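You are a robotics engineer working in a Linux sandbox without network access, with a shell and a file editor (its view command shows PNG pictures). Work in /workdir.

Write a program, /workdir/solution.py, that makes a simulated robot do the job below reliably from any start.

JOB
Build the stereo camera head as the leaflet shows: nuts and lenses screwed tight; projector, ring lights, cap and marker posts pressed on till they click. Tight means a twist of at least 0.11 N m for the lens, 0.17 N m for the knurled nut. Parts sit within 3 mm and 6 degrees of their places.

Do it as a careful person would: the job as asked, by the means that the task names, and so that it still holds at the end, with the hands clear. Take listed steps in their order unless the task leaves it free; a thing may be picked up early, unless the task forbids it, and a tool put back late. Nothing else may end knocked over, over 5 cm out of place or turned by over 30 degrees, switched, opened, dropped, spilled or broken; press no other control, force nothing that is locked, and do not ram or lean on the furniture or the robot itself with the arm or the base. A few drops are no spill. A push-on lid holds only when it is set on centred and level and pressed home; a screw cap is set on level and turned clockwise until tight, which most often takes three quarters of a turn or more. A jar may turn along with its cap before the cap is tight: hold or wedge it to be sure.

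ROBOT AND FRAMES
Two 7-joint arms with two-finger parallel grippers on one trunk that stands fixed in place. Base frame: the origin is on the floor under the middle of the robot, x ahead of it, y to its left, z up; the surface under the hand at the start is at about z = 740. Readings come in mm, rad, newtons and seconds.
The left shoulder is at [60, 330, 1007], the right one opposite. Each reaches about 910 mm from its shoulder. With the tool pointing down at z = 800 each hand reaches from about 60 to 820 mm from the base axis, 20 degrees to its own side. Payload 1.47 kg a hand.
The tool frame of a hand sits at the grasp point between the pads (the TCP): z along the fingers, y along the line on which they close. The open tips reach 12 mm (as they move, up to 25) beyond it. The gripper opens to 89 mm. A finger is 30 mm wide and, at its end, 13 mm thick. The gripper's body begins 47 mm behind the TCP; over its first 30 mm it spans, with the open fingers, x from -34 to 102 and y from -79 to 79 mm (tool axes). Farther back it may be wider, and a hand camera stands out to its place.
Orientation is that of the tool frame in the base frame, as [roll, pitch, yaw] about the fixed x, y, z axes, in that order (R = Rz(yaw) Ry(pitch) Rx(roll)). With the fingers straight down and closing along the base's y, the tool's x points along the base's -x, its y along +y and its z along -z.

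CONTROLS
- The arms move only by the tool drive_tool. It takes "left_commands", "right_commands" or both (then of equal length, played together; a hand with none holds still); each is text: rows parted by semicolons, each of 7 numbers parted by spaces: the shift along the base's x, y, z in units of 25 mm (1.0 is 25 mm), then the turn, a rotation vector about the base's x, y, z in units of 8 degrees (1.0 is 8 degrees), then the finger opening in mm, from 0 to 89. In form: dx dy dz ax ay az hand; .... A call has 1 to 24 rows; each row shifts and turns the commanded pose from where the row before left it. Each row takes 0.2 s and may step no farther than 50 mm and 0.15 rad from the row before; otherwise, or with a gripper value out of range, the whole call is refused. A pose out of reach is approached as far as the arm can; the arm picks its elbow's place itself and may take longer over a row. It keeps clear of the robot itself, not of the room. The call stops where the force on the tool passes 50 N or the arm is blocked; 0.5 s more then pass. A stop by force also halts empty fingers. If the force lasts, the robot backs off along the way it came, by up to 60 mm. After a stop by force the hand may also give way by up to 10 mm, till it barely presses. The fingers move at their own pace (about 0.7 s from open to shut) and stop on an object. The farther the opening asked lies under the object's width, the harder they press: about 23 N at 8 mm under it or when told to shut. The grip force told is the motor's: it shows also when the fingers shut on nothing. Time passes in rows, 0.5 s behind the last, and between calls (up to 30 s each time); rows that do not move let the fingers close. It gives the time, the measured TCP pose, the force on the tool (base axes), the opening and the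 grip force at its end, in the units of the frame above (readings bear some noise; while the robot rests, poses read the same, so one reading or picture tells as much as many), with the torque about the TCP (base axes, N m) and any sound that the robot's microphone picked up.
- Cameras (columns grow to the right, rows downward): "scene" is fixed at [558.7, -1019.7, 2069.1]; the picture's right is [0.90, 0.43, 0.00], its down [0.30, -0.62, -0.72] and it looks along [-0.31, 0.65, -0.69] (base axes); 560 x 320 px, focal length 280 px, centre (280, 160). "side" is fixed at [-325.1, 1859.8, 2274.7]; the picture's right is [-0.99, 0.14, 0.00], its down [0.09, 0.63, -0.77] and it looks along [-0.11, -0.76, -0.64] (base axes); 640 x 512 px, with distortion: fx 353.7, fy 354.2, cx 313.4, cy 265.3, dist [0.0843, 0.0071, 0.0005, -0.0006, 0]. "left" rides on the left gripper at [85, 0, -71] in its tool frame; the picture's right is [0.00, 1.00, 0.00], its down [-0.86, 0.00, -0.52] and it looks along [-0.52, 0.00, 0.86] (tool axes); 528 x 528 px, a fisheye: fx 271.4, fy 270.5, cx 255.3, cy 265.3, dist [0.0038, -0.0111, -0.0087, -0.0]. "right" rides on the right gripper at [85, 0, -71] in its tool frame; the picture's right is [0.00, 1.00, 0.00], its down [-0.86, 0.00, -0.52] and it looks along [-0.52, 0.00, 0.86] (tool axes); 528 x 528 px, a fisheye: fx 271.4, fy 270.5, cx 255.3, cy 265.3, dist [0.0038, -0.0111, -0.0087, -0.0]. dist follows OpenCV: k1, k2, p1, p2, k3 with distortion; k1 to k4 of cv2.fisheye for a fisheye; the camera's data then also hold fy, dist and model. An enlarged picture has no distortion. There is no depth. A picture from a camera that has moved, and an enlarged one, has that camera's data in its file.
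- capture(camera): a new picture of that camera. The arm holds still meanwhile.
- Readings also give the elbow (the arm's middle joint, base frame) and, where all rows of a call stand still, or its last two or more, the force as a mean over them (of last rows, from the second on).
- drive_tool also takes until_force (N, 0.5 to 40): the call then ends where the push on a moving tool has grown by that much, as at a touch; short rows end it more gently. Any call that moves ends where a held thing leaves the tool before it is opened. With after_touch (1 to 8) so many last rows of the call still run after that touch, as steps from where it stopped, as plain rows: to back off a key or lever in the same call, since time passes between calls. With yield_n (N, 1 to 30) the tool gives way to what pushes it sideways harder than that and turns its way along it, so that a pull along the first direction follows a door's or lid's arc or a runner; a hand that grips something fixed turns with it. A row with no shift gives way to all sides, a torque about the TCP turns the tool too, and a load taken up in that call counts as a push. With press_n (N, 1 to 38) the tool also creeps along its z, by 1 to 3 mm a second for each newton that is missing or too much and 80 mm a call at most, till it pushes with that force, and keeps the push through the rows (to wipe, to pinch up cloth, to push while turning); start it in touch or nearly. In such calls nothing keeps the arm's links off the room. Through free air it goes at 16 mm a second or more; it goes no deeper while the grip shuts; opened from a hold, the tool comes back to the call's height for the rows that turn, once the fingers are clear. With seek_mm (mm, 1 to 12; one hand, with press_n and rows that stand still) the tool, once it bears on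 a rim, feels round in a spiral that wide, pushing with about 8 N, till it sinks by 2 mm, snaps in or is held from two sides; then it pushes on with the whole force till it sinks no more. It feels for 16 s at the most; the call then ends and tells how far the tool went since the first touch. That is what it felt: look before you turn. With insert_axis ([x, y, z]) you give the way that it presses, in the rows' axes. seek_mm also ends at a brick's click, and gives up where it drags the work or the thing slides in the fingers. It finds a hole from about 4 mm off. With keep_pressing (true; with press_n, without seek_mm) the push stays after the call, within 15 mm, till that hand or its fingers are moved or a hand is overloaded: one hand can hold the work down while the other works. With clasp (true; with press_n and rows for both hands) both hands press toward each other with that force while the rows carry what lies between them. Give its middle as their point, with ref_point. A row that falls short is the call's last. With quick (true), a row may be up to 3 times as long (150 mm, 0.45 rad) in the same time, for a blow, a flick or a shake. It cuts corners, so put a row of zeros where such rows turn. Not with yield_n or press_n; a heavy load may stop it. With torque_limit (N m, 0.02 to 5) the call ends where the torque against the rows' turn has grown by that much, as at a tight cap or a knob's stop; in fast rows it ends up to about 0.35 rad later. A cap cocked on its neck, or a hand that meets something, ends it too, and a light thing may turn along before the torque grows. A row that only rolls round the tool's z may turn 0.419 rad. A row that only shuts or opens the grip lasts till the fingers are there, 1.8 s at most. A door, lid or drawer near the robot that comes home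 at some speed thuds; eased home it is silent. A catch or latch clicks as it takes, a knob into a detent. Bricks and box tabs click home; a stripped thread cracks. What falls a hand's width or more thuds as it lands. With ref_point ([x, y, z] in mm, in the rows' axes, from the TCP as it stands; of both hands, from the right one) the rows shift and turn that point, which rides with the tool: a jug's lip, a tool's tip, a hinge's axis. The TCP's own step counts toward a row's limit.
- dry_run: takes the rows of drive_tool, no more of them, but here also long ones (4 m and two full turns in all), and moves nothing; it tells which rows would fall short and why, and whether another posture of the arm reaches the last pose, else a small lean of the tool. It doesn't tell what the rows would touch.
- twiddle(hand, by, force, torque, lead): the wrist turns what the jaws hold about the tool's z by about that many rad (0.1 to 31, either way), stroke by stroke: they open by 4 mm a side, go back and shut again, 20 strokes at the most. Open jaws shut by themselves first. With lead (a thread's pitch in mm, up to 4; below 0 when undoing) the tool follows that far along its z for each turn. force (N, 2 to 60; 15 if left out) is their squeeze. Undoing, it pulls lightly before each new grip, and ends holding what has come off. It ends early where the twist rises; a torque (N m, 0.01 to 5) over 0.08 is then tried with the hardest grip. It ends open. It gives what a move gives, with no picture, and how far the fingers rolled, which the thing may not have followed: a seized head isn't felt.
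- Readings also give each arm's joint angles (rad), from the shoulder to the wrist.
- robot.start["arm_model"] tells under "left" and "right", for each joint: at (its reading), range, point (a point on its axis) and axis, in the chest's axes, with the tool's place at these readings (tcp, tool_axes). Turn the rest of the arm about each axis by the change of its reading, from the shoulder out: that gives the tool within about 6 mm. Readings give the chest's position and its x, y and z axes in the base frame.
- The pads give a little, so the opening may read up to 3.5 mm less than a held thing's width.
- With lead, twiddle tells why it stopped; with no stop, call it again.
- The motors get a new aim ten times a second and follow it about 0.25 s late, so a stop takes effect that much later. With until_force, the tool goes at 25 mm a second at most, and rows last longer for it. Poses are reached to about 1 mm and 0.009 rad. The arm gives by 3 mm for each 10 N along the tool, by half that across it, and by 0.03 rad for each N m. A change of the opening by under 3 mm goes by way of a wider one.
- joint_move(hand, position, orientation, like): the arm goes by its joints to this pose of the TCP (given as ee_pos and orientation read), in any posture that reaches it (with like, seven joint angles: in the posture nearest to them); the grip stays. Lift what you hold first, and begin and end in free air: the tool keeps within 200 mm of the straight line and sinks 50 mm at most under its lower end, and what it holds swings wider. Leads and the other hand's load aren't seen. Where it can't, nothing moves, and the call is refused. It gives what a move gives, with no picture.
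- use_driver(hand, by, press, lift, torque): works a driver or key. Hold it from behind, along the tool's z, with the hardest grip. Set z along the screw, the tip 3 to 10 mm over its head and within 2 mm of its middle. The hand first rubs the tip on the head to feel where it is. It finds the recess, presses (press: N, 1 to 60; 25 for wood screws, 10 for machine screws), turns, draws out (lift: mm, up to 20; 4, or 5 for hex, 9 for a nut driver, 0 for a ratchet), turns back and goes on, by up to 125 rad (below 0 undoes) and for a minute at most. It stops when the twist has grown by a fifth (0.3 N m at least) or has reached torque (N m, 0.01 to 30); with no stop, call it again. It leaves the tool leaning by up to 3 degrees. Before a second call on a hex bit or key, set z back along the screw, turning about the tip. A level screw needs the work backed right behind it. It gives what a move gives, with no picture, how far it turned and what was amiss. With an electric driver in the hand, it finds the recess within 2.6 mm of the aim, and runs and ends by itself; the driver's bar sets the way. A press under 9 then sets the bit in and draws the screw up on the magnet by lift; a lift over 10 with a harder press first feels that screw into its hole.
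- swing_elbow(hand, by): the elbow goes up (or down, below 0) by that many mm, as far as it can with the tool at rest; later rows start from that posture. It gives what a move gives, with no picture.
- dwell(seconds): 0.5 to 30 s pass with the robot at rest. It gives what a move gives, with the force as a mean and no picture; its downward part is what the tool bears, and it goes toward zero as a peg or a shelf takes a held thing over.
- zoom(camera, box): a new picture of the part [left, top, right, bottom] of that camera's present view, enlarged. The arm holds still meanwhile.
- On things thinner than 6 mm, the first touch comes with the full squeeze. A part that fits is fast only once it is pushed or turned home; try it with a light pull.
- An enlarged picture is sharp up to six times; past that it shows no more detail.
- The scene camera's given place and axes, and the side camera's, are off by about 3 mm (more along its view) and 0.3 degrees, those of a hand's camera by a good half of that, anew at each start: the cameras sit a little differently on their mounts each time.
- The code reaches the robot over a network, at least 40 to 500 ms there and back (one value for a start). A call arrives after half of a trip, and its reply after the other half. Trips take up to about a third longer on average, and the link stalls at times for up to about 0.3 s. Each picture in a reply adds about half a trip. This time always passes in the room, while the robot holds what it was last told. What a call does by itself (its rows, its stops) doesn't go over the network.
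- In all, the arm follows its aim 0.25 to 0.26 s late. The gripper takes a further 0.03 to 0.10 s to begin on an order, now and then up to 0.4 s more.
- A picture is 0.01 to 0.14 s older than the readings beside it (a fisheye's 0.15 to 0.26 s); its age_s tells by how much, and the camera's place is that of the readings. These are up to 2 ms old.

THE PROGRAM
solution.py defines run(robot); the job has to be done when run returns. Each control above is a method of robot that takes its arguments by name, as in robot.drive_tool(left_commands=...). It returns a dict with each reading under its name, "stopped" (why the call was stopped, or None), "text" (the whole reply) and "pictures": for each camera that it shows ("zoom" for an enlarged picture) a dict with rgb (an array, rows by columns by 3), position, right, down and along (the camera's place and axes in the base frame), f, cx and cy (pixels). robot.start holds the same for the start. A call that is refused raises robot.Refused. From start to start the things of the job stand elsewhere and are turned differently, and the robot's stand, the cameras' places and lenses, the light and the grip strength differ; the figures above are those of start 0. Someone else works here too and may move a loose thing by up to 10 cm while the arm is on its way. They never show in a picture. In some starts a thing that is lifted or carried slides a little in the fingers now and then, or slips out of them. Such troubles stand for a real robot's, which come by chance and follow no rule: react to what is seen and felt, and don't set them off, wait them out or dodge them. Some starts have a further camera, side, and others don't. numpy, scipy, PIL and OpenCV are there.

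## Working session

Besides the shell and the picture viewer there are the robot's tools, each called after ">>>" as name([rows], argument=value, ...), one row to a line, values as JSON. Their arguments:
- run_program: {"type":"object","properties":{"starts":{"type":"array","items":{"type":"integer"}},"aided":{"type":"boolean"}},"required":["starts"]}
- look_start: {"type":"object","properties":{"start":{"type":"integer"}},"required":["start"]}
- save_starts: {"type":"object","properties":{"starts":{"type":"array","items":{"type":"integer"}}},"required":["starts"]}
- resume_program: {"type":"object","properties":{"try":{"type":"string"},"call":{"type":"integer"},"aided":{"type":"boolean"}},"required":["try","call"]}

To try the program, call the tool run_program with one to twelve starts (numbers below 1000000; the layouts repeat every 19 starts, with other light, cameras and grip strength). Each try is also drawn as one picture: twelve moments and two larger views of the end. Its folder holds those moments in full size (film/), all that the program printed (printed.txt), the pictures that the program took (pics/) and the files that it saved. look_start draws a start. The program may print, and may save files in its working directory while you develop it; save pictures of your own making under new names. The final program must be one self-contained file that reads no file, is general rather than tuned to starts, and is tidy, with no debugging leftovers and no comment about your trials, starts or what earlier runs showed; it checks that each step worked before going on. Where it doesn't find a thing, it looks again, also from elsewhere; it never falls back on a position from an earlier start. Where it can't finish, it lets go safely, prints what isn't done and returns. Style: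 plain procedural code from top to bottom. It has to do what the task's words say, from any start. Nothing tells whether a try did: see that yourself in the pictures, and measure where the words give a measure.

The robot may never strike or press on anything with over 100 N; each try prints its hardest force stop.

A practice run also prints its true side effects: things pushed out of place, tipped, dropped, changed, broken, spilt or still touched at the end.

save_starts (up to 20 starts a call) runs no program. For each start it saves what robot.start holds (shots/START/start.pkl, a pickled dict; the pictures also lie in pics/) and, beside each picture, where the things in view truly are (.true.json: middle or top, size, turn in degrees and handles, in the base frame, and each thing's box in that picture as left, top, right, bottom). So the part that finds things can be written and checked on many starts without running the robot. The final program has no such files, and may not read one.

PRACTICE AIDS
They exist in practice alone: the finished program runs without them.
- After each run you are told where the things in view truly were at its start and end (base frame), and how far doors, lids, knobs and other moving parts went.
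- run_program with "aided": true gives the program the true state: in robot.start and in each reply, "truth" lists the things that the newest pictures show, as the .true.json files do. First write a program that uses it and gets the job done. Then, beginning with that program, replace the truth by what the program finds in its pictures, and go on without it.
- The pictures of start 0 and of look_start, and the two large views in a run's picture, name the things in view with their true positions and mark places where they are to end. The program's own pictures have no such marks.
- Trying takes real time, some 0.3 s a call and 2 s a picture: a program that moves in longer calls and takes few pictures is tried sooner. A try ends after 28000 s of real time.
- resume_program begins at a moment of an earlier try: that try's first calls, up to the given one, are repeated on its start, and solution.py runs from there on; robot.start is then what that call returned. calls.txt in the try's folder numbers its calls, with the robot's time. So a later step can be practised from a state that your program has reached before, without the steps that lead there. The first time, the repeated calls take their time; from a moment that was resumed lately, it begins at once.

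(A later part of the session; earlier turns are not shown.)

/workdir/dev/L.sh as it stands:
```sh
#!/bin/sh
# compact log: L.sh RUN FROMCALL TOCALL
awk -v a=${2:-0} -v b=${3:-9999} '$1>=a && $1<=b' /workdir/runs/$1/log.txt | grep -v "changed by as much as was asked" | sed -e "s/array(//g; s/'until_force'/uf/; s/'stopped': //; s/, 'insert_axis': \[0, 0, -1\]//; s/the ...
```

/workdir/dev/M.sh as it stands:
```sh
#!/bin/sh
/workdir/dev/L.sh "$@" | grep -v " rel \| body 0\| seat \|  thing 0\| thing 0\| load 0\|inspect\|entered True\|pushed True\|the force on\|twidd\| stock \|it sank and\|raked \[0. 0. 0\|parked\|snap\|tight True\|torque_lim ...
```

>>> run_program(starts=[210,211,213,215,219,220,227,228,231,237,242,245], aided=true)

```text
start 210: the program ran to its end; ended at 1861 s after 607 calls; force stops 0; side effects: none; picture: runs/028_start210/film.png
truly, at the start (base frame, mm): face plate middle [696.0, -49.0, 744.0], turned -95.0 degrees; camera module middle [573.0, 181.0, 761.0], turned -66.0 degrees; camera module middle [539.0, -236.0, 761.0], turned -160.0 degrees; dot projector middle [388.0, 311.0, 765.0], turned 79.0 degrees; diffuser cap middle [450.0, -119.0, 746.0], turned 88.0 degrees; lens middle [619.0, 255.0, 759.0], turned -58.0 degrees; ring light middle [465.0, 245.0, 747.0], turned 0.0 degrees; knurled nut middle [763.0, 245.0, 748.0], turned 171.0 degrees; lens middle [569.0, -413.0, 759.0], turned -94.0 degrees; ring light middle [696.0, -261.0, 747.0], turned 68.0 degrees; knurled nut middle [459.0, -218.0, 748.0], turned 133.0 degrees; marker post middle [410.0, 50.0, 789.0], turned 90.0 degrees; marker post middle [410.0, -10.0, 789.0], turned 90.0 degrees; marker post middle [410.0, -70.0, 789.0], turned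 90.0 degrees; stereo head body middle [545.0, -10.0, 767.0], turned -90.0 degrees; yellow plug middle [572.0, -508.0, 746.0], turned 0.0 degrees
truly, at the end (base frame, mm): face plate middle [542.0, -9.0, 782.0], turned -89.0 degrees; camera module middle [541.0, 55.0, 769.0], turned -90.0 degrees; camera module middle [542.0, -73.0, 769.0], turned -90.0 degrees; dot projector middle [542.0, -9.0, 773.0], turned 91.0 degrees; diffuser cap middle [450.0, -119.0, 746.0], turned 88.0 degrees; lens middle [619.0, 255.0, 759.0], turned -58.0 degrees; ring light middle [465.0, 245.0, 747.0], turned 0.0 degrees; knurled nut middle [549.0, 111.0, 795.0], turned 83.0 degrees; lens middle [604.0, -433.0, 756.0], turned -115.0 degrees; ring light middle [696.0, -261.0, 747.0], turned 68.0 degrees; knurled nut middle [551.0, -129.0, 795.0], turned 129.0 degrees; marker post middle [410.0, 50.0, 789.0], turned 90.0 degrees; marker post middle [410.0, -10.0, 789.0], turned 90.0 degrees; marker post middle [410.0, -70.0, 789.0], turned 90.0 degrees; red plug middle [395.0, -518.0, 747.0], turned 0.0 degrees; white plug middle [484.0, -565.0, 746.0], turned 0.0 degrees
Trying again: the camera module is not where it was.
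Trying again: the lens slipped out of the fingers.
Trying again: the lens is not where it was.
Trying again: the lens is not where it was.
Trying again: the lens is not where it was.
Trying again: the lens is not where it was.
Trying again: the lens is not where it was.
Trying again: the lens is not where it was.
Trying again: the lens is not where it was.
Trying again: the lens is not where it was.
Trying again: the lens is not where it was.
Not done: lens, lens, cap, ring light, ring light, marker post, marker post, marker post.

start 211: the program ran to its end; ended at 926 s after 425 calls; force stops 0; side effects: none; picture: runs/028_start211/film.png
truly, at the start (base frame, mm): face plate middle [617.0, -70.0, 744.0], turned 92.0 degrees; camera module middle [362.0, 140.0, 761.0], turned -52.0 degrees; camera module middle [458.0, -305.0, 761.0], turned 78.0 degrees; dot projector middle [643.0, 110.0, 765.0], turned 36.0 degrees; diffuser cap middle [364.0, -420.0, 746.0], turned 129.0 degrees; lens middle [439.0, 184.0, 759.0], turned -12.0 degrees; ring light middle [705.0, 193.0, 747.0], turned -118.0 degrees; knurled nut middle [447.0, 118.0, 748.0], turned 156.0 degrees; lens middle [535.0, -321.0, 759.0], turned -46.0 degrees; ring light middle [657.0, -268.0, 747.0], turned 152.0 degrees; knurled nut middle [656.0, -368.0, 748.0], turned 141.0 degrees; marker post middle [360.0, -50.0, 789.0], turned 90.0 degrees; marker post middle [360.0, -110.0, 789.0], turned 90.0 degrees; marker post middle [360.0, -170.0, 789.0], turned 90.0 degrees; stereo head body middle [495.0, -110.0, 767.0], turned -90.0 degrees
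truly, at the end (base frame, mm): face plate middle [493.0, -108.0, 782.0], turned -90.0 degrees; camera module middle [494.0, -45.0, 769.0], turned -89.0 degrees; camera module middle [494.0, -173.0, 769.0], turned 91.0 degrees; dot projector middle [494.0, -109.0, 773.0], turned 90.0 degrees; diffuser cap middle [494.0, -109.0, 795.0], turned 175.0 degrees; lens middle [494.0, -45.0, 805.0], turned -24.0 degrees; ring light middle [493.0, -44.0, 794.0], turned -148.0 degrees; knurled nut middle [502.0, 11.0, 795.0], turned 119.0 degrees; lens middle [494.0, -173.0, 805.0], turned -15.0 degrees; ring light middle [493.0, -172.0, 794.0], turned 166.0 degrees; knurled nut middle [501.0, -229.0, 795.0], turned 148.0 degrees; marker post middle [444.0, -9.0, 789.0], turned 90.0 degrees; marker post middle [443.0, -219.0, 789.0], turned 60.0 degrees; marker post middle [544.0, -139.0, 789.0], turned 90.0 degrees; stereo head body middle [494.0, -109.0, 767.0], turned -90.0 degrees; red plug middle [345.0, -618.0, 747.0], turned 0.0 degrees
The stereo camera head is built.

start 213: the program ran to its end; ended at 1049 s after 410 calls; force stops 0; side effects: none; picture: runs/028_start213/film.png
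truly, at the start (base frame, mm): face plate middle [561.0, 89.0, 744.0], turned -89.0 degrees; camera module middle [553.0, 299.0, 761.0], turned 16.0 degrees; camera module middle [304.0, -190.0, 761.0], turned -18.0 degrees; dot projector middle [375.0, 370.0, 765.0], turned 148.0 degrees; diffuser cap middle [590.0, -90.0, 746.0], turned -110.0 degrees; lens middle [393.0, 265.0, 759.0], turned 172.0 degrees; ring light middle [673.0, 182.0, 747.0], turned -96.0 degrees; knurled nut middle [461.0, 262.0, 748.0], turned -99.0 degrees; lens middle [539.0, -249.0, 759.0], turned -177.0 degrees; ring light middle [382.0, -88.0, 747.0], turned -90.0 degrees; knurled nut middle [407.0, -191.0, 748.0], turned 73.0 degrees; marker post middle [310.0, 150.0, 789.0], turned 90.0 degrees; marker post middle [310.0, 90.0, 789.0], turned 90.0 degrees; marker post middle [310.0, 30.0, 789.0], turned 90.0 degrees; stereo head body middle [445.0, 90.0, 767.0], turned -90.0 degrees
truly, at the end (base frame, mm): face plate middle [440.0, 93.0, 782.0], turned -89.0 degrees; camera module middle [439.0, 158.0, 769.0], turned 2.0 degrees; camera module middle [440.0, 30.0, 769.0], turned 1.0 degrees; dot projector middle [440.0, 94.0, 773.0], turned 91.0 degrees; diffuser cap middle [440.0, 94.0, 795.0], turned -80.0 degrees; lens middle [439.0, 158.0, 805.0], turned 159.0 degrees; ring light middle [439.0, 157.0, 794.0], turned -110.0 degrees; knurled nut middle [446.0, 214.0, 795.0], turned -104.0 degrees; lens middle [440.0, 30.0, 805.0], turned -150.0 degrees; ring light middle [441.0, 29.0, 794.0], turned -89.0 degrees; knurled nut middle [449.0, -25.0, 795.0], turned 71.0 degrees; marker post middle [389.0, 194.0, 789.0], turned 106.0 degrees; marker post middle [391.0, -16.0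, 789.0], turned 91.0 degrees; marker post middle [490.0, 65.0, 789.0], turned 121.0 degrees; red plug middle [295.0, -418.0, 747.0], turned 0.0 degrees; yellow plug middle [472.0, -408.0, 746.0], turned 0.0 degrees
The stereo camera head is built.

start 215: the program ran to its end; ended at 1471 s after 571 calls; force stops 0; side effects: none; picture: runs/028_start215/film.png
truly, at the start (base frame, mm): face plate middle [668.0, 57.0, 744.0], turned -95.0 degrees; camera module middle [461.0, 201.0, 761.0], turned -96.0 degrees; camera module middle [602.0, -204.0, 761.0], turned 87.0 degrees; dot projector middle [611.0, 332.0, 765.0], turned 83.0 degrees; diffuser cap middle [592.0, 46.0, 746.0], turned 71.0 degrees; lens middle [541.0, 282.0, 759.0], turned -58.0 degrees; ring light middle [627.0, 254.0, 747.0], turned -135.0 degrees; knurled nut middle [378.0, 189.0, 748.0], turned -64.0 degrees; lens middle [622.0, -272.0, 759.0], turned -144.0 degrees; ring light middle [493.0, -258.0, 747.0], turned -69.0 degrees; knurled nut middle [332.0, -388.0, 748.0], turned -172.0 degrees; marker post middle [360.0, 50.0, 789.0], turned 90.0 degrees; marker post middle [360.0, -10.0, 789.0], turned 90.0 degrees; marker post middle [360.0, -70.0, 789.0], turned 90.0 degrees; stereo head body middle [495.0, -10.0, 767.0], turned -90.0 degrees; leaflet middle [846.0, 32.0, 873.0], turned -96.0 degrees
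truly, at the end (base frame, mm): face plate middle [492.0, -11.0, 782.0], turned -89.0 degrees; camera module middle [490.0, 53.0, 769.0], turned -89.0 degrees; camera module middle [493.0, -75.0, 769.0], turned 92.0 degrees; dot projector middle [492.0, -11.0, 773.0], turned 91.0 degrees; diffuser cap middle [492.0, -11.0, 795.0], turned 73.0 degrees; lens middle [490.0, 53.0, 805.0], turned -87.0 degrees; ring light middle [491.0, 53.0, 794.0], turned -160.0 degrees; knurled nut middle [498.0, 109.0, 795.0], turned -85.0 degrees; lens middle [493.0, -75.0, 805.0], turned -126.0 degrees; ring light middle [493.0, -75.0, 794.0], turned -53.0 degrees; knurled nut middle [502.0, -131.0, 795.0], turned -174.0 degrees; marker post middle [440.0, 88.0, 789.0], turned 91.0 degrees; marker post middle [443.0, -122.0, 789.0], turned 76.0 degrees; marker post middle [542.0, -40.0, 789.0], turned -92.0 degrees; red plug middle [345.0, -518.0, 747.0], turned 0.0 degrees; white plug middle [434.0, -565.0, 746.0], turned 0.0 degrees
Trying again: the projector slipped out of the fingers.
Trying again: the projector is not where it was put.
Trying again: the marker post hangs askew in the fingers.
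The stereo camera head is built.

start 219: the program ran to its end; ended at 1069 s after 418 calls; force stops 0; side effects: none; picture: runs/028_start219/film.png
truly, at the start (base frame, mm): face plate middle [558.0, 62.0, 744.0], turned -89.0 degrees; camera module middle [329.0, 292.0, 761.0], turned 175.0 degrees; camera module middle [389.0, -203.0, 761.0], turned 130.0 degrees; dot projector middle [321.0, -138.0, 765.0], turned 93.0 degrees; diffuser cap middle [323.0, -200.0, 746.0], turned 175.0 degrees; lens middle [340.0, 178.0, 759.0], turned 140.0 degrees; ring light middle [458.0, 264.0, 747.0], turned -142.0 degrees; knurled nut middle [272.0, 123.0, 748.0], turned -128.0 degrees; lens middle [361.0, -415.0, 759.0], turned 174.0 degrees; ring light middle [509.0, -218.0, 747.0], turned 10.0 degrees; knurled nut middle [392.0, -292.0, 748.0], turned 4.0 degrees; marker post middle [310.0, 50.0, 789.0], turned 90.0 degrees; marker post middle [310.0, -10.0, 789.0], turned 90.0 degrees; marker post middle [310.0, -70.0, 789.0], turned 90.0 degrees; stereo head body middle [445.0, -10.0, 767.0], turned -90.0 degrees; leaflet middle [802.0, -61.0, 873.0], turned -96.0 degrees
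truly, at the end (base frame, mm): face plate middle [437.0, -16.0, 782.0], turned -90.0 degrees; camera module middle [439.0, 49.0, 769.0], turned -180.0 degrees; camera module middle [438.0, -79.0, 769.0], turned -179.0 degrees; dot projector middle [438.0, -15.0, 773.0], turned 90.0 degrees; diffuser cap middle [438.0, -15.0, 795.0], turned -169.0 degrees; lens middle [439.0, 49.0, 805.0], turned 126.0 degrees; ring light middle [438.0, 48.0, 794.0], turned -172.0 degrees; knurled nut middle [447.0, 105.0, 795.0], turned -149.0 degrees; lens middle [438.0, -79.0, 805.0], turned -124.0 degrees; ring light middle [437.0, -80.0, 794.0], turned 41.0 degrees; knurled nut middle [446.0, -135.0, 795.0], turned -24.0 degrees; marker post middle [389.0, 85.0, 789.0], turned 105.0 degrees; marker post middle [388.0, -125.0, 789.0], turned 60.0 degrees; marker post middle [488.0, -46.0, 789.0], turned 90.0 degrees; yellow plug middle [472.0, -508.0, 746.0], turned 0.0 degrees; red plug middle [295.0, -518.0, 747.0], turned 0.0 degrees
The stereo camera head is built.

start 220: the program ran to its end; ended at 1192 s after 508 calls; force stops 0; side effects: none; picture: runs/028_start220/film.png
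truly, at the start (base frame, mm): face plate middle [669.0, 27.0, 744.0], turned -87.0 degrees; camera module middle [680.0, 366.0, 761.0], turned 46.0 degrees; camera module middle [344.0, -295.0, 761.0], turned -12.0 degrees; dot projector middle [378.0, 177.0, 765.0], turned 28.0 degrees; diffuser cap middle [308.0, -130.0, 746.0], turned -133.0 degrees; lens middle [484.0, 252.0, 759.0], turned -85.0 degrees; ring light middle [624.0, 234.0, 747.0], turned 94.0 degrees; knurled nut middle [522.0, 322.0, 748.0], turned 25.0 degrees; lens middle [485.0, -212.0, 759.0], turned -57.0 degrees; ring light middle [403.0, -152.0, 747.0], turned -91.0 degrees; knurled nut middle [585.0, -226.0, 748.0], turned 49.0 degrees; marker post middle [360.0, 100.0, 789.0], turned 90.0 degrees; marker post middle [360.0, 40.0, 789.0], turned 90.0 degrees; marker post middle [360.0, -20.0, 789.0], turned 90.0 degrees; stereo head body middle [495.0, 40.0, 767.0], turned -90.0 degrees; yellow plug middle [522.0, -458.0, 746.0], turned 0.0 degrees
truly, at the end (base frame, mm): face plate middle [494.0, 41.0, 782.0], turned -89.0 degrees; camera module middle [493.0, 104.0, 769.0], turned 0.0 degrees; camera module middle [494.0, -23.0, 769.0], turned 2.0 degrees; dot projector middle [494.0, 41.0, 773.0], turned 90.0 degrees; diffuser cap middle [494.0, 41.0, 795.0], turned -130.0 degrees; lens middle [493.0, 104.0, 805.0], turned -97.0 degrees; ring light middle [493.0, 105.0, 794.0], turned 79.0 degrees; knurled nut middle [502.0, 161.0, 795.0], turned -11.0 degrees; lens middle [494.0, -23.0, 805.0], turned -25.0 degrees; ring light middle [494.0, -23.0, 794.0], turned -75.0 degrees; knurled nut middle [503.0, -79.0, 795.0], turned 39.0 degrees; marker post middle [444.0, 140.0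, 789.0], turned 104.0 degrees; marker post middle [445.0, -70.0, 789.0], turned 75.0 degrees; marker post middle [544.0, 11.0, 789.0], turned 91.0 degrees; red plug middle [345.0, -468.0, 747.0], turned 0.0 degrees; white plug middle [434.0, -515.0, 746.0], turned 0.0 degrees
Trying again: the camera module slipped out of the fingers.
Trying again: the lens slipped out of the fingers.
The stereo camera head is built.

start 227: the program ran to its end; ended at 1020 s after 422 calls; force stops 0; side effects: none; picture: runs/028_start227/film.png
truly, at the start (base frame, mm): face plate middle [637.0, -107.0, 744.0], turned -87.0 degrees; camera module middle [651.0, 153.0, 761.0], turned 161.0 degrees; camera module middle [435.0, -287.0, 761.0], turned 105.0 degrees; dot projector middle [544.0, 74.0, 765.0], turned -50.0 degrees; diffuser cap middle [661.0, -401.0, 746.0], turned -69.0 degrees; lens middle [486.0, 100.0, 759.0], turned 161.0 degrees; ring light middle [489.0, 180.0, 747.0], turned 105.0 degrees; knurled nut middle [402.0, 148.0, 748.0], turned 109.0 degrees; lens middle [526.0, -461.0, 759.0], turned 67.0 degrees; ring light middle [629.0, -300.0, 747.0], turned 93.0 degrees; knurled nut middle [404.0, -122.0, 748.0], turned 52.0 degrees; marker post middle [360.0, -50.0, 789.0], turned 90.0 degrees; marker post middle [360.0, -110.0, 789.0], turned 90.0 degrees; marker post middle [360.0, -170.0, 789.0], turned 90.0 degrees; stereo head body middle [495.0, -110.0, 767.0], turned -90.0 degrees
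truly, at the end (base frame, mm): face plate middle [494.0, -110.0, 782.0], turned -90.0 degrees; camera module middle [494.0, -47.0, 769.0], turned -179.0 degrees; camera module middle [494.0, -175.0, 769.0], turned -179.0 degrees; dot projector middle [494.0, -111.0, 773.0], turned -90.0 degrees; diffuser cap middle [494.0, -111.0, 795.0], turned -39.0 degrees; lens middle [494.0, -47.0, 805.0], turned 147.0 degrees; ring light middle [494.0, -46.0, 794.0], turned 90.0 degrees; knurled nut middle [503.0, 9.0, 795.0], turned 70.0 degrees; lens middle [494.0, -175.0, 805.0], turned 113.0 degrees; ring light middle [493.0, -174.0, 794.0], turned 108.0 degrees; knurled nut middle [502.0, -231.0, 795.0], turned 107.0 degrees; marker post middle [445.0, -10.0, 789.0], turned 90.0 degrees; marker post middle [444.0, -220.0, 789.0], turned 60.0 degrees; marker post middle [544.0, -141.0, 789.0], turned 90.0 degrees; stereo head body middle [494.0, -111.0, 767.0], turned -90.0 degrees; red plug middle [345.0, -618.0, 747.0], turned 0.0 degrees
The stereo camera head is built.

start 228: the program ran to its end; ended at 1159 s after 465 calls; force stops 0; side effects: none; picture: runs/028_start228/film.png
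truly, at the start (base frame, mm): face plate middle [738.0, 13.0, 744.0], turned -90.0 degrees; camera module middle [699.0, 272.0, 761.0], turned 164.0 degrees; camera module middle [553.0, -229.0, 761.0], turned 30.0 degrees; dot projector middle [468.0, 179.0, 765.0], turned 91.0 degrees; diffuser cap middle [429.0, 112.0, 746.0], turned 123.0 degrees; lens middle [523.0, 299.0, 759.0], turned -42.0 degrees; ring light middle [545.0, 182.0, 747.0], turned -178.0 degrees; knurled nut middle [610.0, 293.0, 748.0], turned -43.0 degrees; lens middle [575.0, -403.0, 759.0], turned 93.0 degrees; ring light middle [741.0, -201.0, 747.0], turned 48.0 degrees; knurled nut middle [621.0, -211.0, 748.0], turned 160.0 degrees; marker post middle [460.0, 50.0, 789.0], turned 90.0 degrees; marker post middle [460.0, -10.0, 789.0], turned 90.0 degrees; marker post middle [460.0, -70.0, 789.0], turned 90.0 degrees; stereo head body middle [595.0, -10.0, 767.0], turned -90.0 degrees; leaflet middle [942.0, 29.0, 873.0], turned -88.0 degrees
truly, at the end (base frame, mm): face plate middle [593.0, -8.0, 782.0], turned -90.0 degrees; camera module middle [593.0, 56.0, 769.0], turned 92.0 degrees; camera module middle [593.0, -72.0, 769.0], turned 92.0 degrees; dot projector middle [593.0, -8.0, 773.0], turned 90.0 degrees; diffuser cap middle [593.0, -8.0, 795.0], turned 108.0 degrees; lens middle [593.0, 56.0, 805.0], turned -55.0 degrees; ring light middle [592.0, 56.0, 794.0], turned 168.0 degrees; knurled nut middle [600.0, 112.0, 795.0], turned -77.0 degrees; lens middle [593.0, -72.0, 805.0], turned 125.0 degrees; ring light middle [593.0, -72.0, 794.0], turned 79.0 degrees; knurled nut middle [601.0, -128.0, 795.0], turned 159.0 degrees; marker post middle [542.0, 92.0,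 789.0], turned 105.0 degrees; marker post middle [543.0, -118.0, 789.0], turned 75.0 degrees; marker post middle [643.0, -37.0, 789.0], turned 75.0 degrees; red plug middle [445.0, -518.0, 747.0], turned 0.0 degrees; white plug middle [534.0, -565.0, 746.0], turned 0.0 degrees
Trying again: the projector is not where it was.
The stereo camera head is built.

start 231: the program ran to its end; ended at 1082 s after 434 calls; force stops 0; side effects: none; picture: runs/028_start231/film.png
truly, at the start (base frame, mm): face plate middle [736.0, 71.0, 744.0], turned -78.0 degrees; camera module middle [476.0, 245.0, 761.0], turned -76.0 degrees; camera module middle [494.0, -229.0, 761.0], turned -55.0 degrees; dot projector middle [512.0, 363.0, 765.0], turned -70.0 degrees; diffuser cap middle [731.0, -155.0, 746.0], turned 158.0 degrees; lens middle [550.0, 235.0, 759.0], turned 8.0 degrees; ring light middle [651.0, 305.0, 747.0], turned 72.0 degrees; knurled nut middle [729.0, 264.0, 748.0], turned -154.0 degrees; lens middle [765.0, -224.0, 759.0], turned 133.0 degrees; ring light middle [536.0, -368.0, 747.0], turned 34.0 degrees; knurled nut middle [527.0, -139.0, 748.0], turned -88.0 degrees; marker post middle [460.0, 100.0, 789.0], turned 90.0 degrees; marker post middle [460.0, 40.0, 789.0], turned 90.0 degrees; marker post middle [460.0, -20.0, 789.0], turned 90.0 degrees; stereo head body middle [595.0, 40.0, 767.0], turned -90.0 degrees
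truly, at the end (base frame, mm): face plate middle [584.0, 39.0, 782.0], turned -90.0 degrees; camera module middle [584.0, 103.0, 769.0], turned -89.0 degrees; camera module middle [586.0, -25.0, 769.0], turned 1.0 degrees; dot projector middle [585.0, 39.0, 773.0], turned -89.0 degrees; diffuser cap middle [585.0, 39.0, 795.0], turned -173.0 degrees; lens middle [584.0, 103.0, 805.0], turned -6.0 degrees; ring light middle [584.0, 103.0, 794.0], turned 43.0 degrees; knurled nut middle [592.0, 159.0, 795.0], turned 171.0 degrees; lens middle [586.0, -25.0, 805.0], turned 165.0 degrees; ring light middle [585.0, -25.0, 794.0], turned 64.0 degrees; knurled nut middle [594.0, -81.0, 795.0], turned -114.0 degrees; marker post middle [534.0, 139.0, 789.0], turned 91.0 degrees; marker post middle [536.0, -71.0, 789.0], turned 76.0 degrees; marker post middle [635.0, 10.0, 789.0], turned 106.0 degrees; red plug middle [445.0, -468.0, 747.0], turned 0.0 degrees; white plug middle [534.0, -515.0, 746.0], turned 0.0 degrees
The stereo camera head is built.

start 237: the program did not end by itself; ended at 81 s after 31 calls; force stops 0; side effects: none; picture: runs/028_start237/film.png
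truly, at the start (base frame, mm): face plate middle [706.0, 96.0, 744.0], turned -115.0 degrees; camera module middle [719.0, 297.0, 761.0], turned -143.0 degrees; camera module middle [779.0, -239.0, 761.0], turned 85.0 degrees; dot projector middle [409.0, 247.0, 765.0], turned -8.0 degrees; diffuser cap middle [474.0, -215.0, 746.0], turned -85.0 degrees; lens middle [544.0, 282.0, 759.0], turned 31.0 degrees; ring light middle [380.0, 172.0, 747.0], turned -173.0 degrees; knurled nut middle [631.0, 298.0, 748.0], turned 82.0 degrees; lens middle [513.0, -148.0, 759.0], turned 114.0 degrees; ring light middle [461.0, -355.0, 747.0], turned -97.0 degrees; knurled nut middle [418.0, -247.0, 748.0], turned -163.0 degrees; marker post middle [410.0, 100.0, 789.0], turned 90.0 degrees; marker post middle [410.0, 40.0, 789.0], turned 90.0 degrees; marker post middle [410.0, -20.0, 789.0], turned 90.0 degrees; stereo head body middle [545.0, 40.0, 767.0], turned -90.0 degrees; red plug middle [395.0, -468.0, 747.0], turned 0.0 degrees
truly, at the end (base frame, mm): face plate middle [706.0, 96.0, 744.0], turned -115.0 degrees; camera module middle [719.0, 297.0, 761.0], turned -143.0 degrees; camera module middle [779.0, -239.0, 761.0], turned 85.0 degrees; dot projector middle [409.0, 247.0, 765.0], turned -8.0 degrees; diffuser cap middle [474.0, -215.0, 746.0], turned -85.0 degrees; lens middle [544.0, 282.0, 759.0], turned 31.0 degrees; ring light middle [380.0, 172.0, 747.0], turned -173.0 degrees; knurled nut middle [631.0, 298.0, 748.0], turned 82.0 degrees; lens middle [513.0, -148.0, 759.0], turned 114.0 degrees; ring light middle [461.0, -355.0, 747.0], turned -97.0 degrees; knurled nut middle [418.0, -247.0, 748.0], turned -163.0 degrees; marker post middle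 [410.0, 100.0, 789.0], turned 90.0 degrees; marker post middle [410.0, 40.0, 789.0], turned 90.0 degrees; marker post middle [410.0, -20.0, 789.0], turned 90.0 degrees; stereo head body middle [545.0, 40.0, 767.0], turned -90.0 degrees; leaflet middle [920.0, 80.0, 873.0], turned -90.0 degrees

start 242: the program ran to its end; ended at 947 s after 432 calls; force stops 0; side effects: none; picture: runs/028_start242/film.png
truly, at the start (base frame, mm): face plate middle [725.0, -26.0, 744.0], turned -87.0 degrees; camera module middle [486.0, 179.0, 761.0], turned 134.0 degrees; camera module middle [453.0, -282.0, 761.0], turned -118.0 degrees; dot projector middle [412.0, 222.0, 765.0], turned 180.0 degrees; diffuser cap middle [387.0, -168.0, 746.0], turned 119.0 degrees; lens middle [756.0, 195.0, 759.0], turned 3.0 degrees; ring light middle [611.0, 202.0, 747.0], turned -33.0 degrees; knurled nut middle [501.0, 342.0, 748.0], turned 11.0 degrees; lens middle [398.0, -362.0, 759.0], turned 82.0 degrees; ring light middle [704.0, -257.0, 747.0], turned 109.0 degrees; knurled nut middle [470.0, -222.0, 748.0], turned -145.0 degrees; marker post middle [410.0, 50.0, 789.0], turned 90.0 degrees; marker post middle [410.0, -10.0, 789.0], turned 90.0 degrees; marker post middle [410.0, -70.0, 789.0], turned 90.0 degrees; stereo head body middle [545.0, -10.0, 767.0], turned -90.0 degrees; red plug middle [395.0, -518.0, 747.0], turned 0.0 degrees
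truly, at the end (base frame, mm): face plate middle [545.0, -9.0, 782.0], turned -90.0 degrees; camera module middle [545.0, 55.0, 769.0], turned 91.0 degrees; camera module middle [545.0, -73.0, 769.0], turned -88.0 degrees; dot projector middle [545.0, -9.0, 773.0], turned 90.0 degrees; diffuser cap middle [545.0, -9.0, 795.0], turned 133.0 degrees; lens middle [545.0, 55.0, 805.0], turned -57.0 degrees; ring light middle [545.0, 55.0, 794.0], turned -49.0 degrees; knurled nut middle [553.0, 111.0, 795.0], turned -44.0 degrees; lens middle [545.0, -73.0, 805.0], turned 114.0 degrees; ring light middle [544.0, -73.0, 794.0], turned 122.0 degrees; knurled nut middle [553.0, -129.0, 795.0], turned -154.0 degrees; marker post middle [495.0, 91.0, 789.0], turned 105.0 degrees; marker post middle [495.0, -119.0, 789.0], turned 75.0 degrees; marker post middle [595.0, -39.0, 789.0], turned 74.0 degrees; red plug middle [395.0, -518.0, 747.0], turned 0.0 degrees; white plug middle [484.0, -565.0, 746.0], turned 0.0 degrees
The stereo camera head is built.

start 245: the program ran to its end; ended at 2106 s after 652 calls; force stops 0; side effects: none; picture: runs/028_start245/film.png
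truly, at the start (base frame, mm): face plate middle [761.0, -13.0, 744.0], turned 88.0 degrees; camera module middle [769.0, 210.0, 761.0], turned 7.0 degrees; camera module middle [651.0, -260.0, 761.0], turned -113.0 degrees; dot projector middle [469.0, 302.0, 765.0], turned -138.0 degrees; diffuser cap middle [478.0, -226.0, 746.0], turned 59.0 degrees; lens middle [661.0, 218.0, 759.0], turned 73.0 degrees; ring light middle [670.0, 350.0, 747.0], turned -48.0 degrees; knurled nut middle [545.0, 379.0, 748.0], turned -98.0 degrees; lens middle [670.0, -184.0, 759.0], turned 122.0 degrees; ring light middle [455.0, -107.0, 747.0], turned -84.0 degrees; knurled nut middle [495.0, -167.0, 748.0], turned 9.0 degrees; marker post middle [460.0, 100.0, 789.0], turned 90.0 degrees; marker post middle [460.0, 40.0, 789.0], turned 90.0 degrees; marker post middle [460.0, -20.0, 789.0], turned 90.0 degrees; stereo head body middle [595.0, 40.0, 767.0], turned -90.0 degrees; red plug middle [445.0, -468.0, 747.0], turned 0.0 degrees
truly, at the end (base frame, mm): face plate middle [595.0, 39.0, 782.0], turned -90.0 degrees; camera module middle [594.0, 103.0, 769.0], turned -89.0 degrees; camera module middle [593.0, -25.0, 769.0], turned -89.0 degrees; dot projector middle [594.0, 39.0, 773.0], turned -90.0 degrees; diffuser cap middle [178.0, -135.0, 53.0], turned -23.0 degrees; lens middle [594.0, 103.0, 805.0], turned 60.0 degrees; ring light middle [670.0, 350.0, 747.0], turned -48.0 degrees; knurled nut middle [603.0, 159.0, 795.0], turned -142.0 degrees; lens middle [593.0, -25.0, 805.0], turned 139.0 degrees; ring light middle [455.0, -107.0, 747.0], turned -84.0 degrees; knurled nut middle [601.0, -81.0, 795.0], turned -19.0 degrees; marker post middle [460.0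, 100.0, 789.0], turned 90.0 degrees; marker post middle [460.0, 40.0, 789.0], turned 90.0 degrees; marker post middle [460.0, -20.0, 789.0], turned 90.0 degrees; red plug middle [445.0, -468.0, 747.0], turned 0.0 degrees; white plug middle [534.0, -515.0, 746.0], turned 0.0 degrees
Trying again: the nut slipped out of the fingers.
Trying again: the cap slipped out of the fingers.
Trying again: the cap is not where it was.
Trying again: there is no way to get at the cap.
The cap is nowhere to be seen.
Not done: cap, ring light, ring light, marker post, marker post, marker post.
```

```bash
cd /workdir; cat runs/028_start237/printed.txt | tail -20; tail -4 runs/028_start237/calls.txt; cat runs/028_start237/log.txt | cut -c1-200; ls runs/028_start237
```

```text
28 69.5 s drive_tool
29 69.5 s zoom
30 73.4 s drive_tool
31 81.0 s zoom
   3     7 == projector (0, 0)
  15    18   leaflet [(array([828.3,  81.8]), 0)]
calls.txt
film
film.png
log.txt
pics
printed.txt
solution.py
```

```bash
cd /workdir; dev/M.sh 028_start210 240 420 210 | head -50; echo; dev/M.sh 028_start245 150 660 230 | head -70
```

```text
 247 666 == lens (0, -64)
 247 666 plan ('right', 0, (0.0, 0.0, 0.0, 1.0), 'tilt', 0, 0, 'at', [ 569.6, -413.8, 740. ]), 'yaw', -135, '->', -105, 48, 48)
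 257 689 drive {} {'the held thing left the tool'} [568.7, -414.3, 852.4] F [-0.2, 0.6, 0.5] gap 22.2
 258 692 !! back off the lens slipped out of the fingers score 0.83 [([619.0, 255.0, 759.0], 0), ([604.0, -433.0, 756.0], 90)]
 279 746 hunt lens [ 419. 719. -564. -264.] [(0.49, [607, -434, 756], 106), (0.48, [605, -433, 756], 90), (0.35, [604, -431, 760], 35), (0.33, [623, -441, 757], 95), (0.3, [685, -271, 768], 56)] truth [([619.0,
 286 772 examined lens 0.37 [ 606.7 -433.6 757.1] tilt 79 E [-2.7 0.6 -1.1] yaw -115.0 tilt 90 cpu 3
 293 796 examined lens 0.16 [ 695. -258.9 757.4] tilt 167 E [ -91. -174.1 -1.4] yaw -115.0 tilt 90 cpu 3
 300 818 examined lens 0.17 [ 695.9 -259. 760. ] tilt 161 E [ -91.9 -174. -4. ] yaw -115.0 tilt 90 cpu 3
 300 818 hunt lens [ 210 900 -560 560] [(0.69, [605, -436, 751], 88), (0.44, [597, -428, 760], 32), (0.41, [597, -429, 759], 150), (0.37, [611, -435, 759], 25), (0.36, [603, -429, 759], 112)] truth [([619.0, 25
 307 853 examined lens 0.73 [ 604.3 -432.7 756.5] tilt 89 E [-0.3 -0.3 -0.5] yaw -115.0 tilt 90 cpu 3
 307 853 plan ('right', 68, (0.0, 60.0, -6.0, 1.0), 'tilt', 89, 0, 'at', [ 586.6, -424.5, 756.2]), 'yaw', 155, '->', -90, 48, 48)
 309 868 !! back off the lens is not where it was score 0.18 [([619.0, 255.0, 759.0], 0), ([604.0, -433.0, 756.0], 90)]
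 330 927 hunt lens [ 437. 737. -574. -274.] [(0.37, [606, -433, 757], 80), (0.34, [617, -439, 754], 9), (0.34, [604, -431, 761], 36), (0.29, [619, -440, 756], 151), (0.28, [619, -441, 753], 24)] truth [([619.0,
 337 955 examined lens 0.5 [ 608.7 -434.8 756.9] tilt 89 E [-4.7 1.8 -0.9] yaw -115.0 tilt 90 cpu 3
 337 955 hunt lens [ 210 900 -560 560] [(0.67, [606, -436, 751], 89), (0.47, [603, -431, 759], 108), (0.45, [597, -427, 761], 31), (0.45, [598, -428, 759], 150), (0.45, [611, -437, 756], 24)] truth [([619.0, 25
 344 986 examined lens 0.74 [ 604.2 -432.7 756.4] tilt 89 E [-0.2 -0.3 -0.4] yaw -115.0 tilt 90 cpu 3
 344 986 plan ('right', 64, (0.0, 67.5, 0.0, 1.0), 'tilt', 89, 10, 'at', [ 586.6, -424.4, 756.1]), 'yaw', 155, '->', -90, 48, 48)
 346 1000 !! back off the lens is not where it was score 0.19 [([619.0, 255.0, 759.0], 0), ([604.0, -433.0, 756.0], 90)]
 370 1072 examined lens 0.39 [ 604.9 -433.1 756.2] tilt 91 E [-0.9 0.1 -0.2] yaw -115.0 tilt 90 cpu 3
 377 1094 hunt lens [ 437. 737. -574. -274.] [(0.39, [606, -433, 756], 81), (0.35, [604, -431, 760], 36), (0.34, [617, -439, 753], 8), (0.32, [619, -441, 754], 27), (0.3, [623, -442, 757], 95)] truth [([619.0, 
 384 1117 examined lens 0.53 [ 608.8 -434.8 756.7] tilt 90 E [-4.8 1.8 -0.7] yaw -115.0 tilt 90 cpu 3
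 384 1117 plan ('right', 166, (0.0, -90.0, -6.0, 1.0), 'tilt', 90, 90, 'at', [ 626.4, -443. , 756.8]), 'yaw', 155, '->', -90, 48, 48)
 386 1135 !! back off the lens is not where it was score 0.46 [([619.0, 255.0, 759.0], 0), ([604.0, -433.0, 756.0], 90)]
 407 1212 hunt lens [ 476. 776. -593. -293.] [(0.78, [604, -433, 755], 89), (0.4, [608, -434, 756], 107), (0.32, [623, -441, 757], 95), (0.29, [604, -430, 766], 31), (0.28, [618, -439, 757], 9)] truth [([619.0,
 414 1243 examined lens 0.72 [ 604.3 -432.8 756.5] tilt 89 E [-0.3 -0.2 -0.5] yaw -115.0 tilt 90 cpu 3
 414 1243 plan ('right', 70, (0.0, 60.0, 0.0, 0.65), 'tilt', 89, 0, 'at', [ 586.6, -424.5, 756.1]), 'yaw', 155, '->', -89, 48, 48)
 416 1258 !! back off the lens is not where it was score 0.16 [([619.0, 255.0, 759.0], 0), ([604.0, -433.0, 756.0], 90)]

 159 421 examined nut 0.7 [ 493.1 -167.1 748.5] tilt 0 E [ 0.9 0.1 -0.5] yaw 2.0 tilt 0 cpu 4
 159 421 plan ('right', 0, (0.0, 0.0, 0.0, 1.0), 'tilt', 0, 0, 'at', [ 493.1, -167.1, 740. ]), 'yaw', -106, '->', -105, 41, 41)
 179 466 plan ('right', 0, (0.0, 0.0, 0.0, 1.0), 'tilt', 0, 0, 'at', [602.3, -80.2, 793. ]), 'yaw', -105, '->', -105, 41, 41)
 205 568 == nut (8, 120.3)
 205 568 plan ('left', 0, (0.0, 0.0, 0.0, 1.0), 'tilt', 0, 0, 'at', [545.2, 377.5, 740. ]), 'yaw', 135, '->', 120, 41, 41)
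 226 613 plan ('left', 0, (0.0, 0.0, 0.0, 1.0), 'tilt', 0, 0, 'at', [602.6, 158. , 792.7]), 'yaw', 120, '->', 105, 41, 41)
 252 713 == lens (0, -64)
 252 713 plan ('right', 2, (0.0, 0.0, 0.0, 1.0), 'tilt', 0, 0, 'at', [ 669.7, -184.5, 740. ]), 'yaw', -120, '->', -105, 48, 48)
 272 757 plan ('right', 3, (0.0, 0.0, 0.0, 1.0), 'tilt', 0, 0, 'at', [593. , -25.6, 788. ]), 'yaw', -105, '->', -106, 48, 48)
 291 824 == lens (0, 64)
 291 824 plan ('left', 0, (0.0, 0.0, 0.0, 1.0), 'tilt', 0, 0, 'at', [661.5, 216.5, 740. ]), 'yaw', 120, '->', 104, 48, 48)
 316 879 plan ('left', 0, (0.0, 0.0, 0.0, 1.0), 'tilt', 0, 0, 'at', [594.7, 102.6, 787.4]), 'yaw', 105, '->', 105, 48, 48)
 337 951 == cap (0, 0)
 337 951 plan ('right', 24, (0.0, 0.0, 0.0, 1.0), 'tilt', 0, 0, 'at', [ 476.8, -226.8, 740. ]), 'yaw', -120, '->', -91, 45, 36)
 350 983 drive {} {'the held thing left the tool'} [476.4, -225.5, 863.1] F [-0.2, 0.0, 0.0] gap 19.9
 351 986 !! back off the cap slipped out of the fingers score 0.8 [([477.0, -225.0, 898.0], 9)]
 354 996 drive {} {'heard': 'thud, thud'} [315.2, -204.5, 1119.4] F [0.0, -0.1, -0.2] gap 88.8
 371 1043 hunt cap [ 327. 627. -375. -75.] [(0.35, [444, -100, 768], 59), (0.34, [452, -104, 762], 117), (0.32, [456, -135, 763], 65), (0.31, [457, -134, 763], 116), (0.29, [473, -127, 765], 112)] truth [([178.0, -135.0, 53.0], 18
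 378 1073 examined cap 0.27 [ 445.3 -102. 765. ] tilt 45 E [-267.3 -33. -712. ] yaw -23.0 tilt 180 cpu 4
 385 1098 examined cap 0.22 [ 453.6 -121.6 764.1] tilt 122 E [-275.6 -13.4 -711.1] yaw -23.0 tilt 180 cpu 4
 385 1098 hunt cap [ 210 900 -560 560] [(0.44, [861, -32, 755], 88), (0.41, [877, 172, 756], 21), (0.38, [841, -149, 754], 22), (0.36, [878, 172, 756], 161), (0.35, [856, -10, 756], 165)] truth [([178.0, -135.0, 53.0], 180)] cpu 5
 392 1129 examined cap 0.37 [883.6 -10.6 804. ] tilt 29 E [-705.6 -124.4 -751. ] yaw -23.0 tilt 180 cpu 5
 400 1163 examined cap 0.37 [907.6 173.3 800.4] tilt 49 E [-729.6 -308.3 -747.4] yaw -23.0 tilt 180 cpu 5
 409 1194 examined cap 0.56 [ 855.7 -157.8 827. ] tilt 92 E [-677.7 22.8 -774. ] yaw -23.0 tilt 180 cpu 5
 409 1194 plan ('right', 137, (0.0, 75.0, 6.0, 1.0), 'tilt', 92, 17, 'at', [ 854.5, -164. , 827.2]), 'yaw', -99, '->', -91, 45, 45)
 412 1229 !! back off the cap is not where it was score 0.13 [([178.0, -135.0, 53.0], 180)]
 432 1321 hunt cap [ 704. 1004. -314. -14.] [(0.59, [879, -87, 836], 54), (0.55, [882, -72, 835], 55), (0.5, [869, -29, 776], 66), (0.43, [860, -73, 802], 96), (0.43, [896, -18, 842], 106)] truth [([178.0, -135.0, 53.0], 180)] cpu
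 439 1348 examined cap 0.39 [872.2 -95.8 805.8] tilt 65 E [-694.2 -39.2 -752.8] yaw -23.0 tilt 180 cpu 5
 446 1374 examined cap 0.54 [898.5 -35.8 832.8] tilt 34 E [-720.5 -99.2 -779.8] yaw -23.0 tilt 180 cpu 5
 446 1374 plan None
 446 1374 !! back off there is no way to get at the cap score 0.7 [([178.0, -135.0, 53.0], 180)]
 470 1450 hunt cap [ 745. 1045. -185. 115.] [(0.53, [912, 91, 834], 114), (0.5, [877, 95, 800], 60), (0.46, [908, 108, 838], 55), (0.43, [864, -15, 753], 95), (0.42, [909, 110, 837], 119)] truth [([178.0, -135.0, 53.0], 180)] cpu 
 479 1483 examined cap 0.26 [907.1 92.4 823.7] tilt 88 E [-729.1 -227.4 -770.7] yaw -23.0 tilt 180 cpu 4
 486 1508 examined cap 0.32 [879.7 91.2 831.3] tilt 101 E [-701.7 -226.2 -778.3] yaw -23.0 tilt 180 cpu 6
 495 1542 examined cap 0.47 [871.6 -20.3 814.1] tilt 90 E [-693.6 -114.7 -761.1] yaw -23.0 tilt 180 cpu 5
 495 1542 hunt cap [ 210 900 -560 560] [(0.44, [854, -8, 754], 24), (0.42, [861, -32, 755], 88), (0.39, [856, -9, 755], 160), (0.39, [842, -149, 754], 20), (0.36, [880, 172, 752], 160)] truth [([178.0, -135.0, 53.0], 180)] cpu 4
 502 1570 examined cap 0.4 [861.4 -16.9 756.1] tilt 86 E [-683.4 -118.1 -703.1] yaw -23.0 tilt 180 cpu 5
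 509 1596 examined cap 0.39 [883.2 -10.7 803.8] tilt 21 E [-705.2 -124.3 -750.8] yaw -23.0 tilt 180 cpu 5
 516 1620 examined cap 0.44 [ 844.1 -161. 755.6] tilt 91 E [-666.1 26. -702.6] yaw -23.0 tilt 180 cpu 5
 536 1681 hunt cap [ 770. 1070. -160. 140.] [(0.45, [883, 140, 798], 54), (0.43, [894, 66, 828], 57), (0.42, [914, 113, 839], 60), (0.41, [912, 112, 840], 119), (0.4, [870, -40, 785], 94)] truth [([178.0, -135.0, 53.0], 180)] cpu 
 545 1716 examined cap 0.33 [882.7 151.3 790.8] tilt 93 E [-704.7 -286.3 -737.8] yaw -23.0 tilt 180 cpu 5
 552 1742 examined cap 0.38 [888.8 75.2 802.2] tilt 60 E [-710.8 -210.2 -749.2] yaw -23.0 tilt 180 cpu 5
 559 1767 examined cap 0.33 [914.1 119.4 823.5] tilt 99 E [-736.1 -254.4 -770.5] yaw -23.0 tilt 180 cpu 5
 559 1767 hunt cap [ 210 900 -560 560] [(0.39, [864, -20, 752], 102), (0.38, [844, -145, 759], 111), (0.37, [844, -153, 748], 6), (0.37, [849, -119, 756], 34), (0.35, [857, -514, 747], 18)] truth [([178.0, -135.0, 53.0], 180)] cpu
 568 1804 examined cap 0.4 [883.3 -11.8 803. ] tilt 49 E [-705.3 -123.2 -750. ] yaw -23.0 tilt 180 cpu 6
 575 1830 examined cap 0.41 [ 845.6 -161.2 753.5] tilt 89 E [-667.6 26.2 -700.5] yaw -23.0 tilt 180 cpu 5
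 582 1856 examined cap 0.4 [ 834.8 -138.7 760.3] tilt 64 E [-656.8 3.7 -707.3] yaw -23.0 tilt 180 cpu 5
 602 1916 hunt cap [ 725. 1025. -205. 95.] [(0.64, [898, 86, 833], 128), (0.6, [911, 89, 835], 114), (0.51, [901, 92, 817], 62), (0.51, [907, 85, 826], 55), (0.51, [876, 94, 801], 59)] truth [([178.0, -135.0, 53.0], 180)] cpu 5
 611 1949 examined cap 0.42 [885.8 65.3 799.7] tilt 61 E [-707.8 -200.3 -746.7] yaw -23.0 tilt 180 cpu 4
 618 1974 examined cap 0.34 [880.7 90.6 830.1] tilt 100 E [-702.7 -225.6 -777.1] yaw -23.0 tilt 180 cpu 5
 627 2005 examined cap 0.48 [871.7 -20.4 814.1] tilt 90 E [-693.7 -114.6 -761.1] yaw -23.0 tilt 180 cpu 5
 627 2005 hunt cap [ 210 900 -560 560] [(0.52, [855, -9, 754], 162), (0.46, [863, -7, 750], 26), (0.43, [869, 30, 753], 43), (0.42, [880, 176, 753], 23), (0.42, [857, -30, 759], 93)] truth [([178.0, -135.0, 53.0], 180)] cpu 4
 634 2034 examined cap 0.49 [852.9 -7.5 757.3] tilt 66 E [-674.9 -127.5 -704.3] yaw -23.0 tilt 180 cpu 6
 642 2063 examined cap 0.39 [880. 11.6 813.5] tilt 61 E [-702. -146.6 -760.5] yaw -23.0 tilt 180 cpu 5
 649 2089 examined cap 0.35 [877.2 172.3 769.7] tilt 113 E [-699.2 -307.3 -716.7] yaw -23.0 tilt 180 cpu 6
 651 2104 truth [('face plat', [595.0, 39.0, 782.0], -90.0, 0), ('camera mo', [594.0, 103.0, 769.0], -89.0, 0), ('camera mo', [593.0, -25.0, 769.0], -89.0, 0), ('dot proje', [594.0, 39.0, 773.0], -90.0, 0), ('diffuser ', [178.0, -
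 651 2104 end built 8 cpu 381
```

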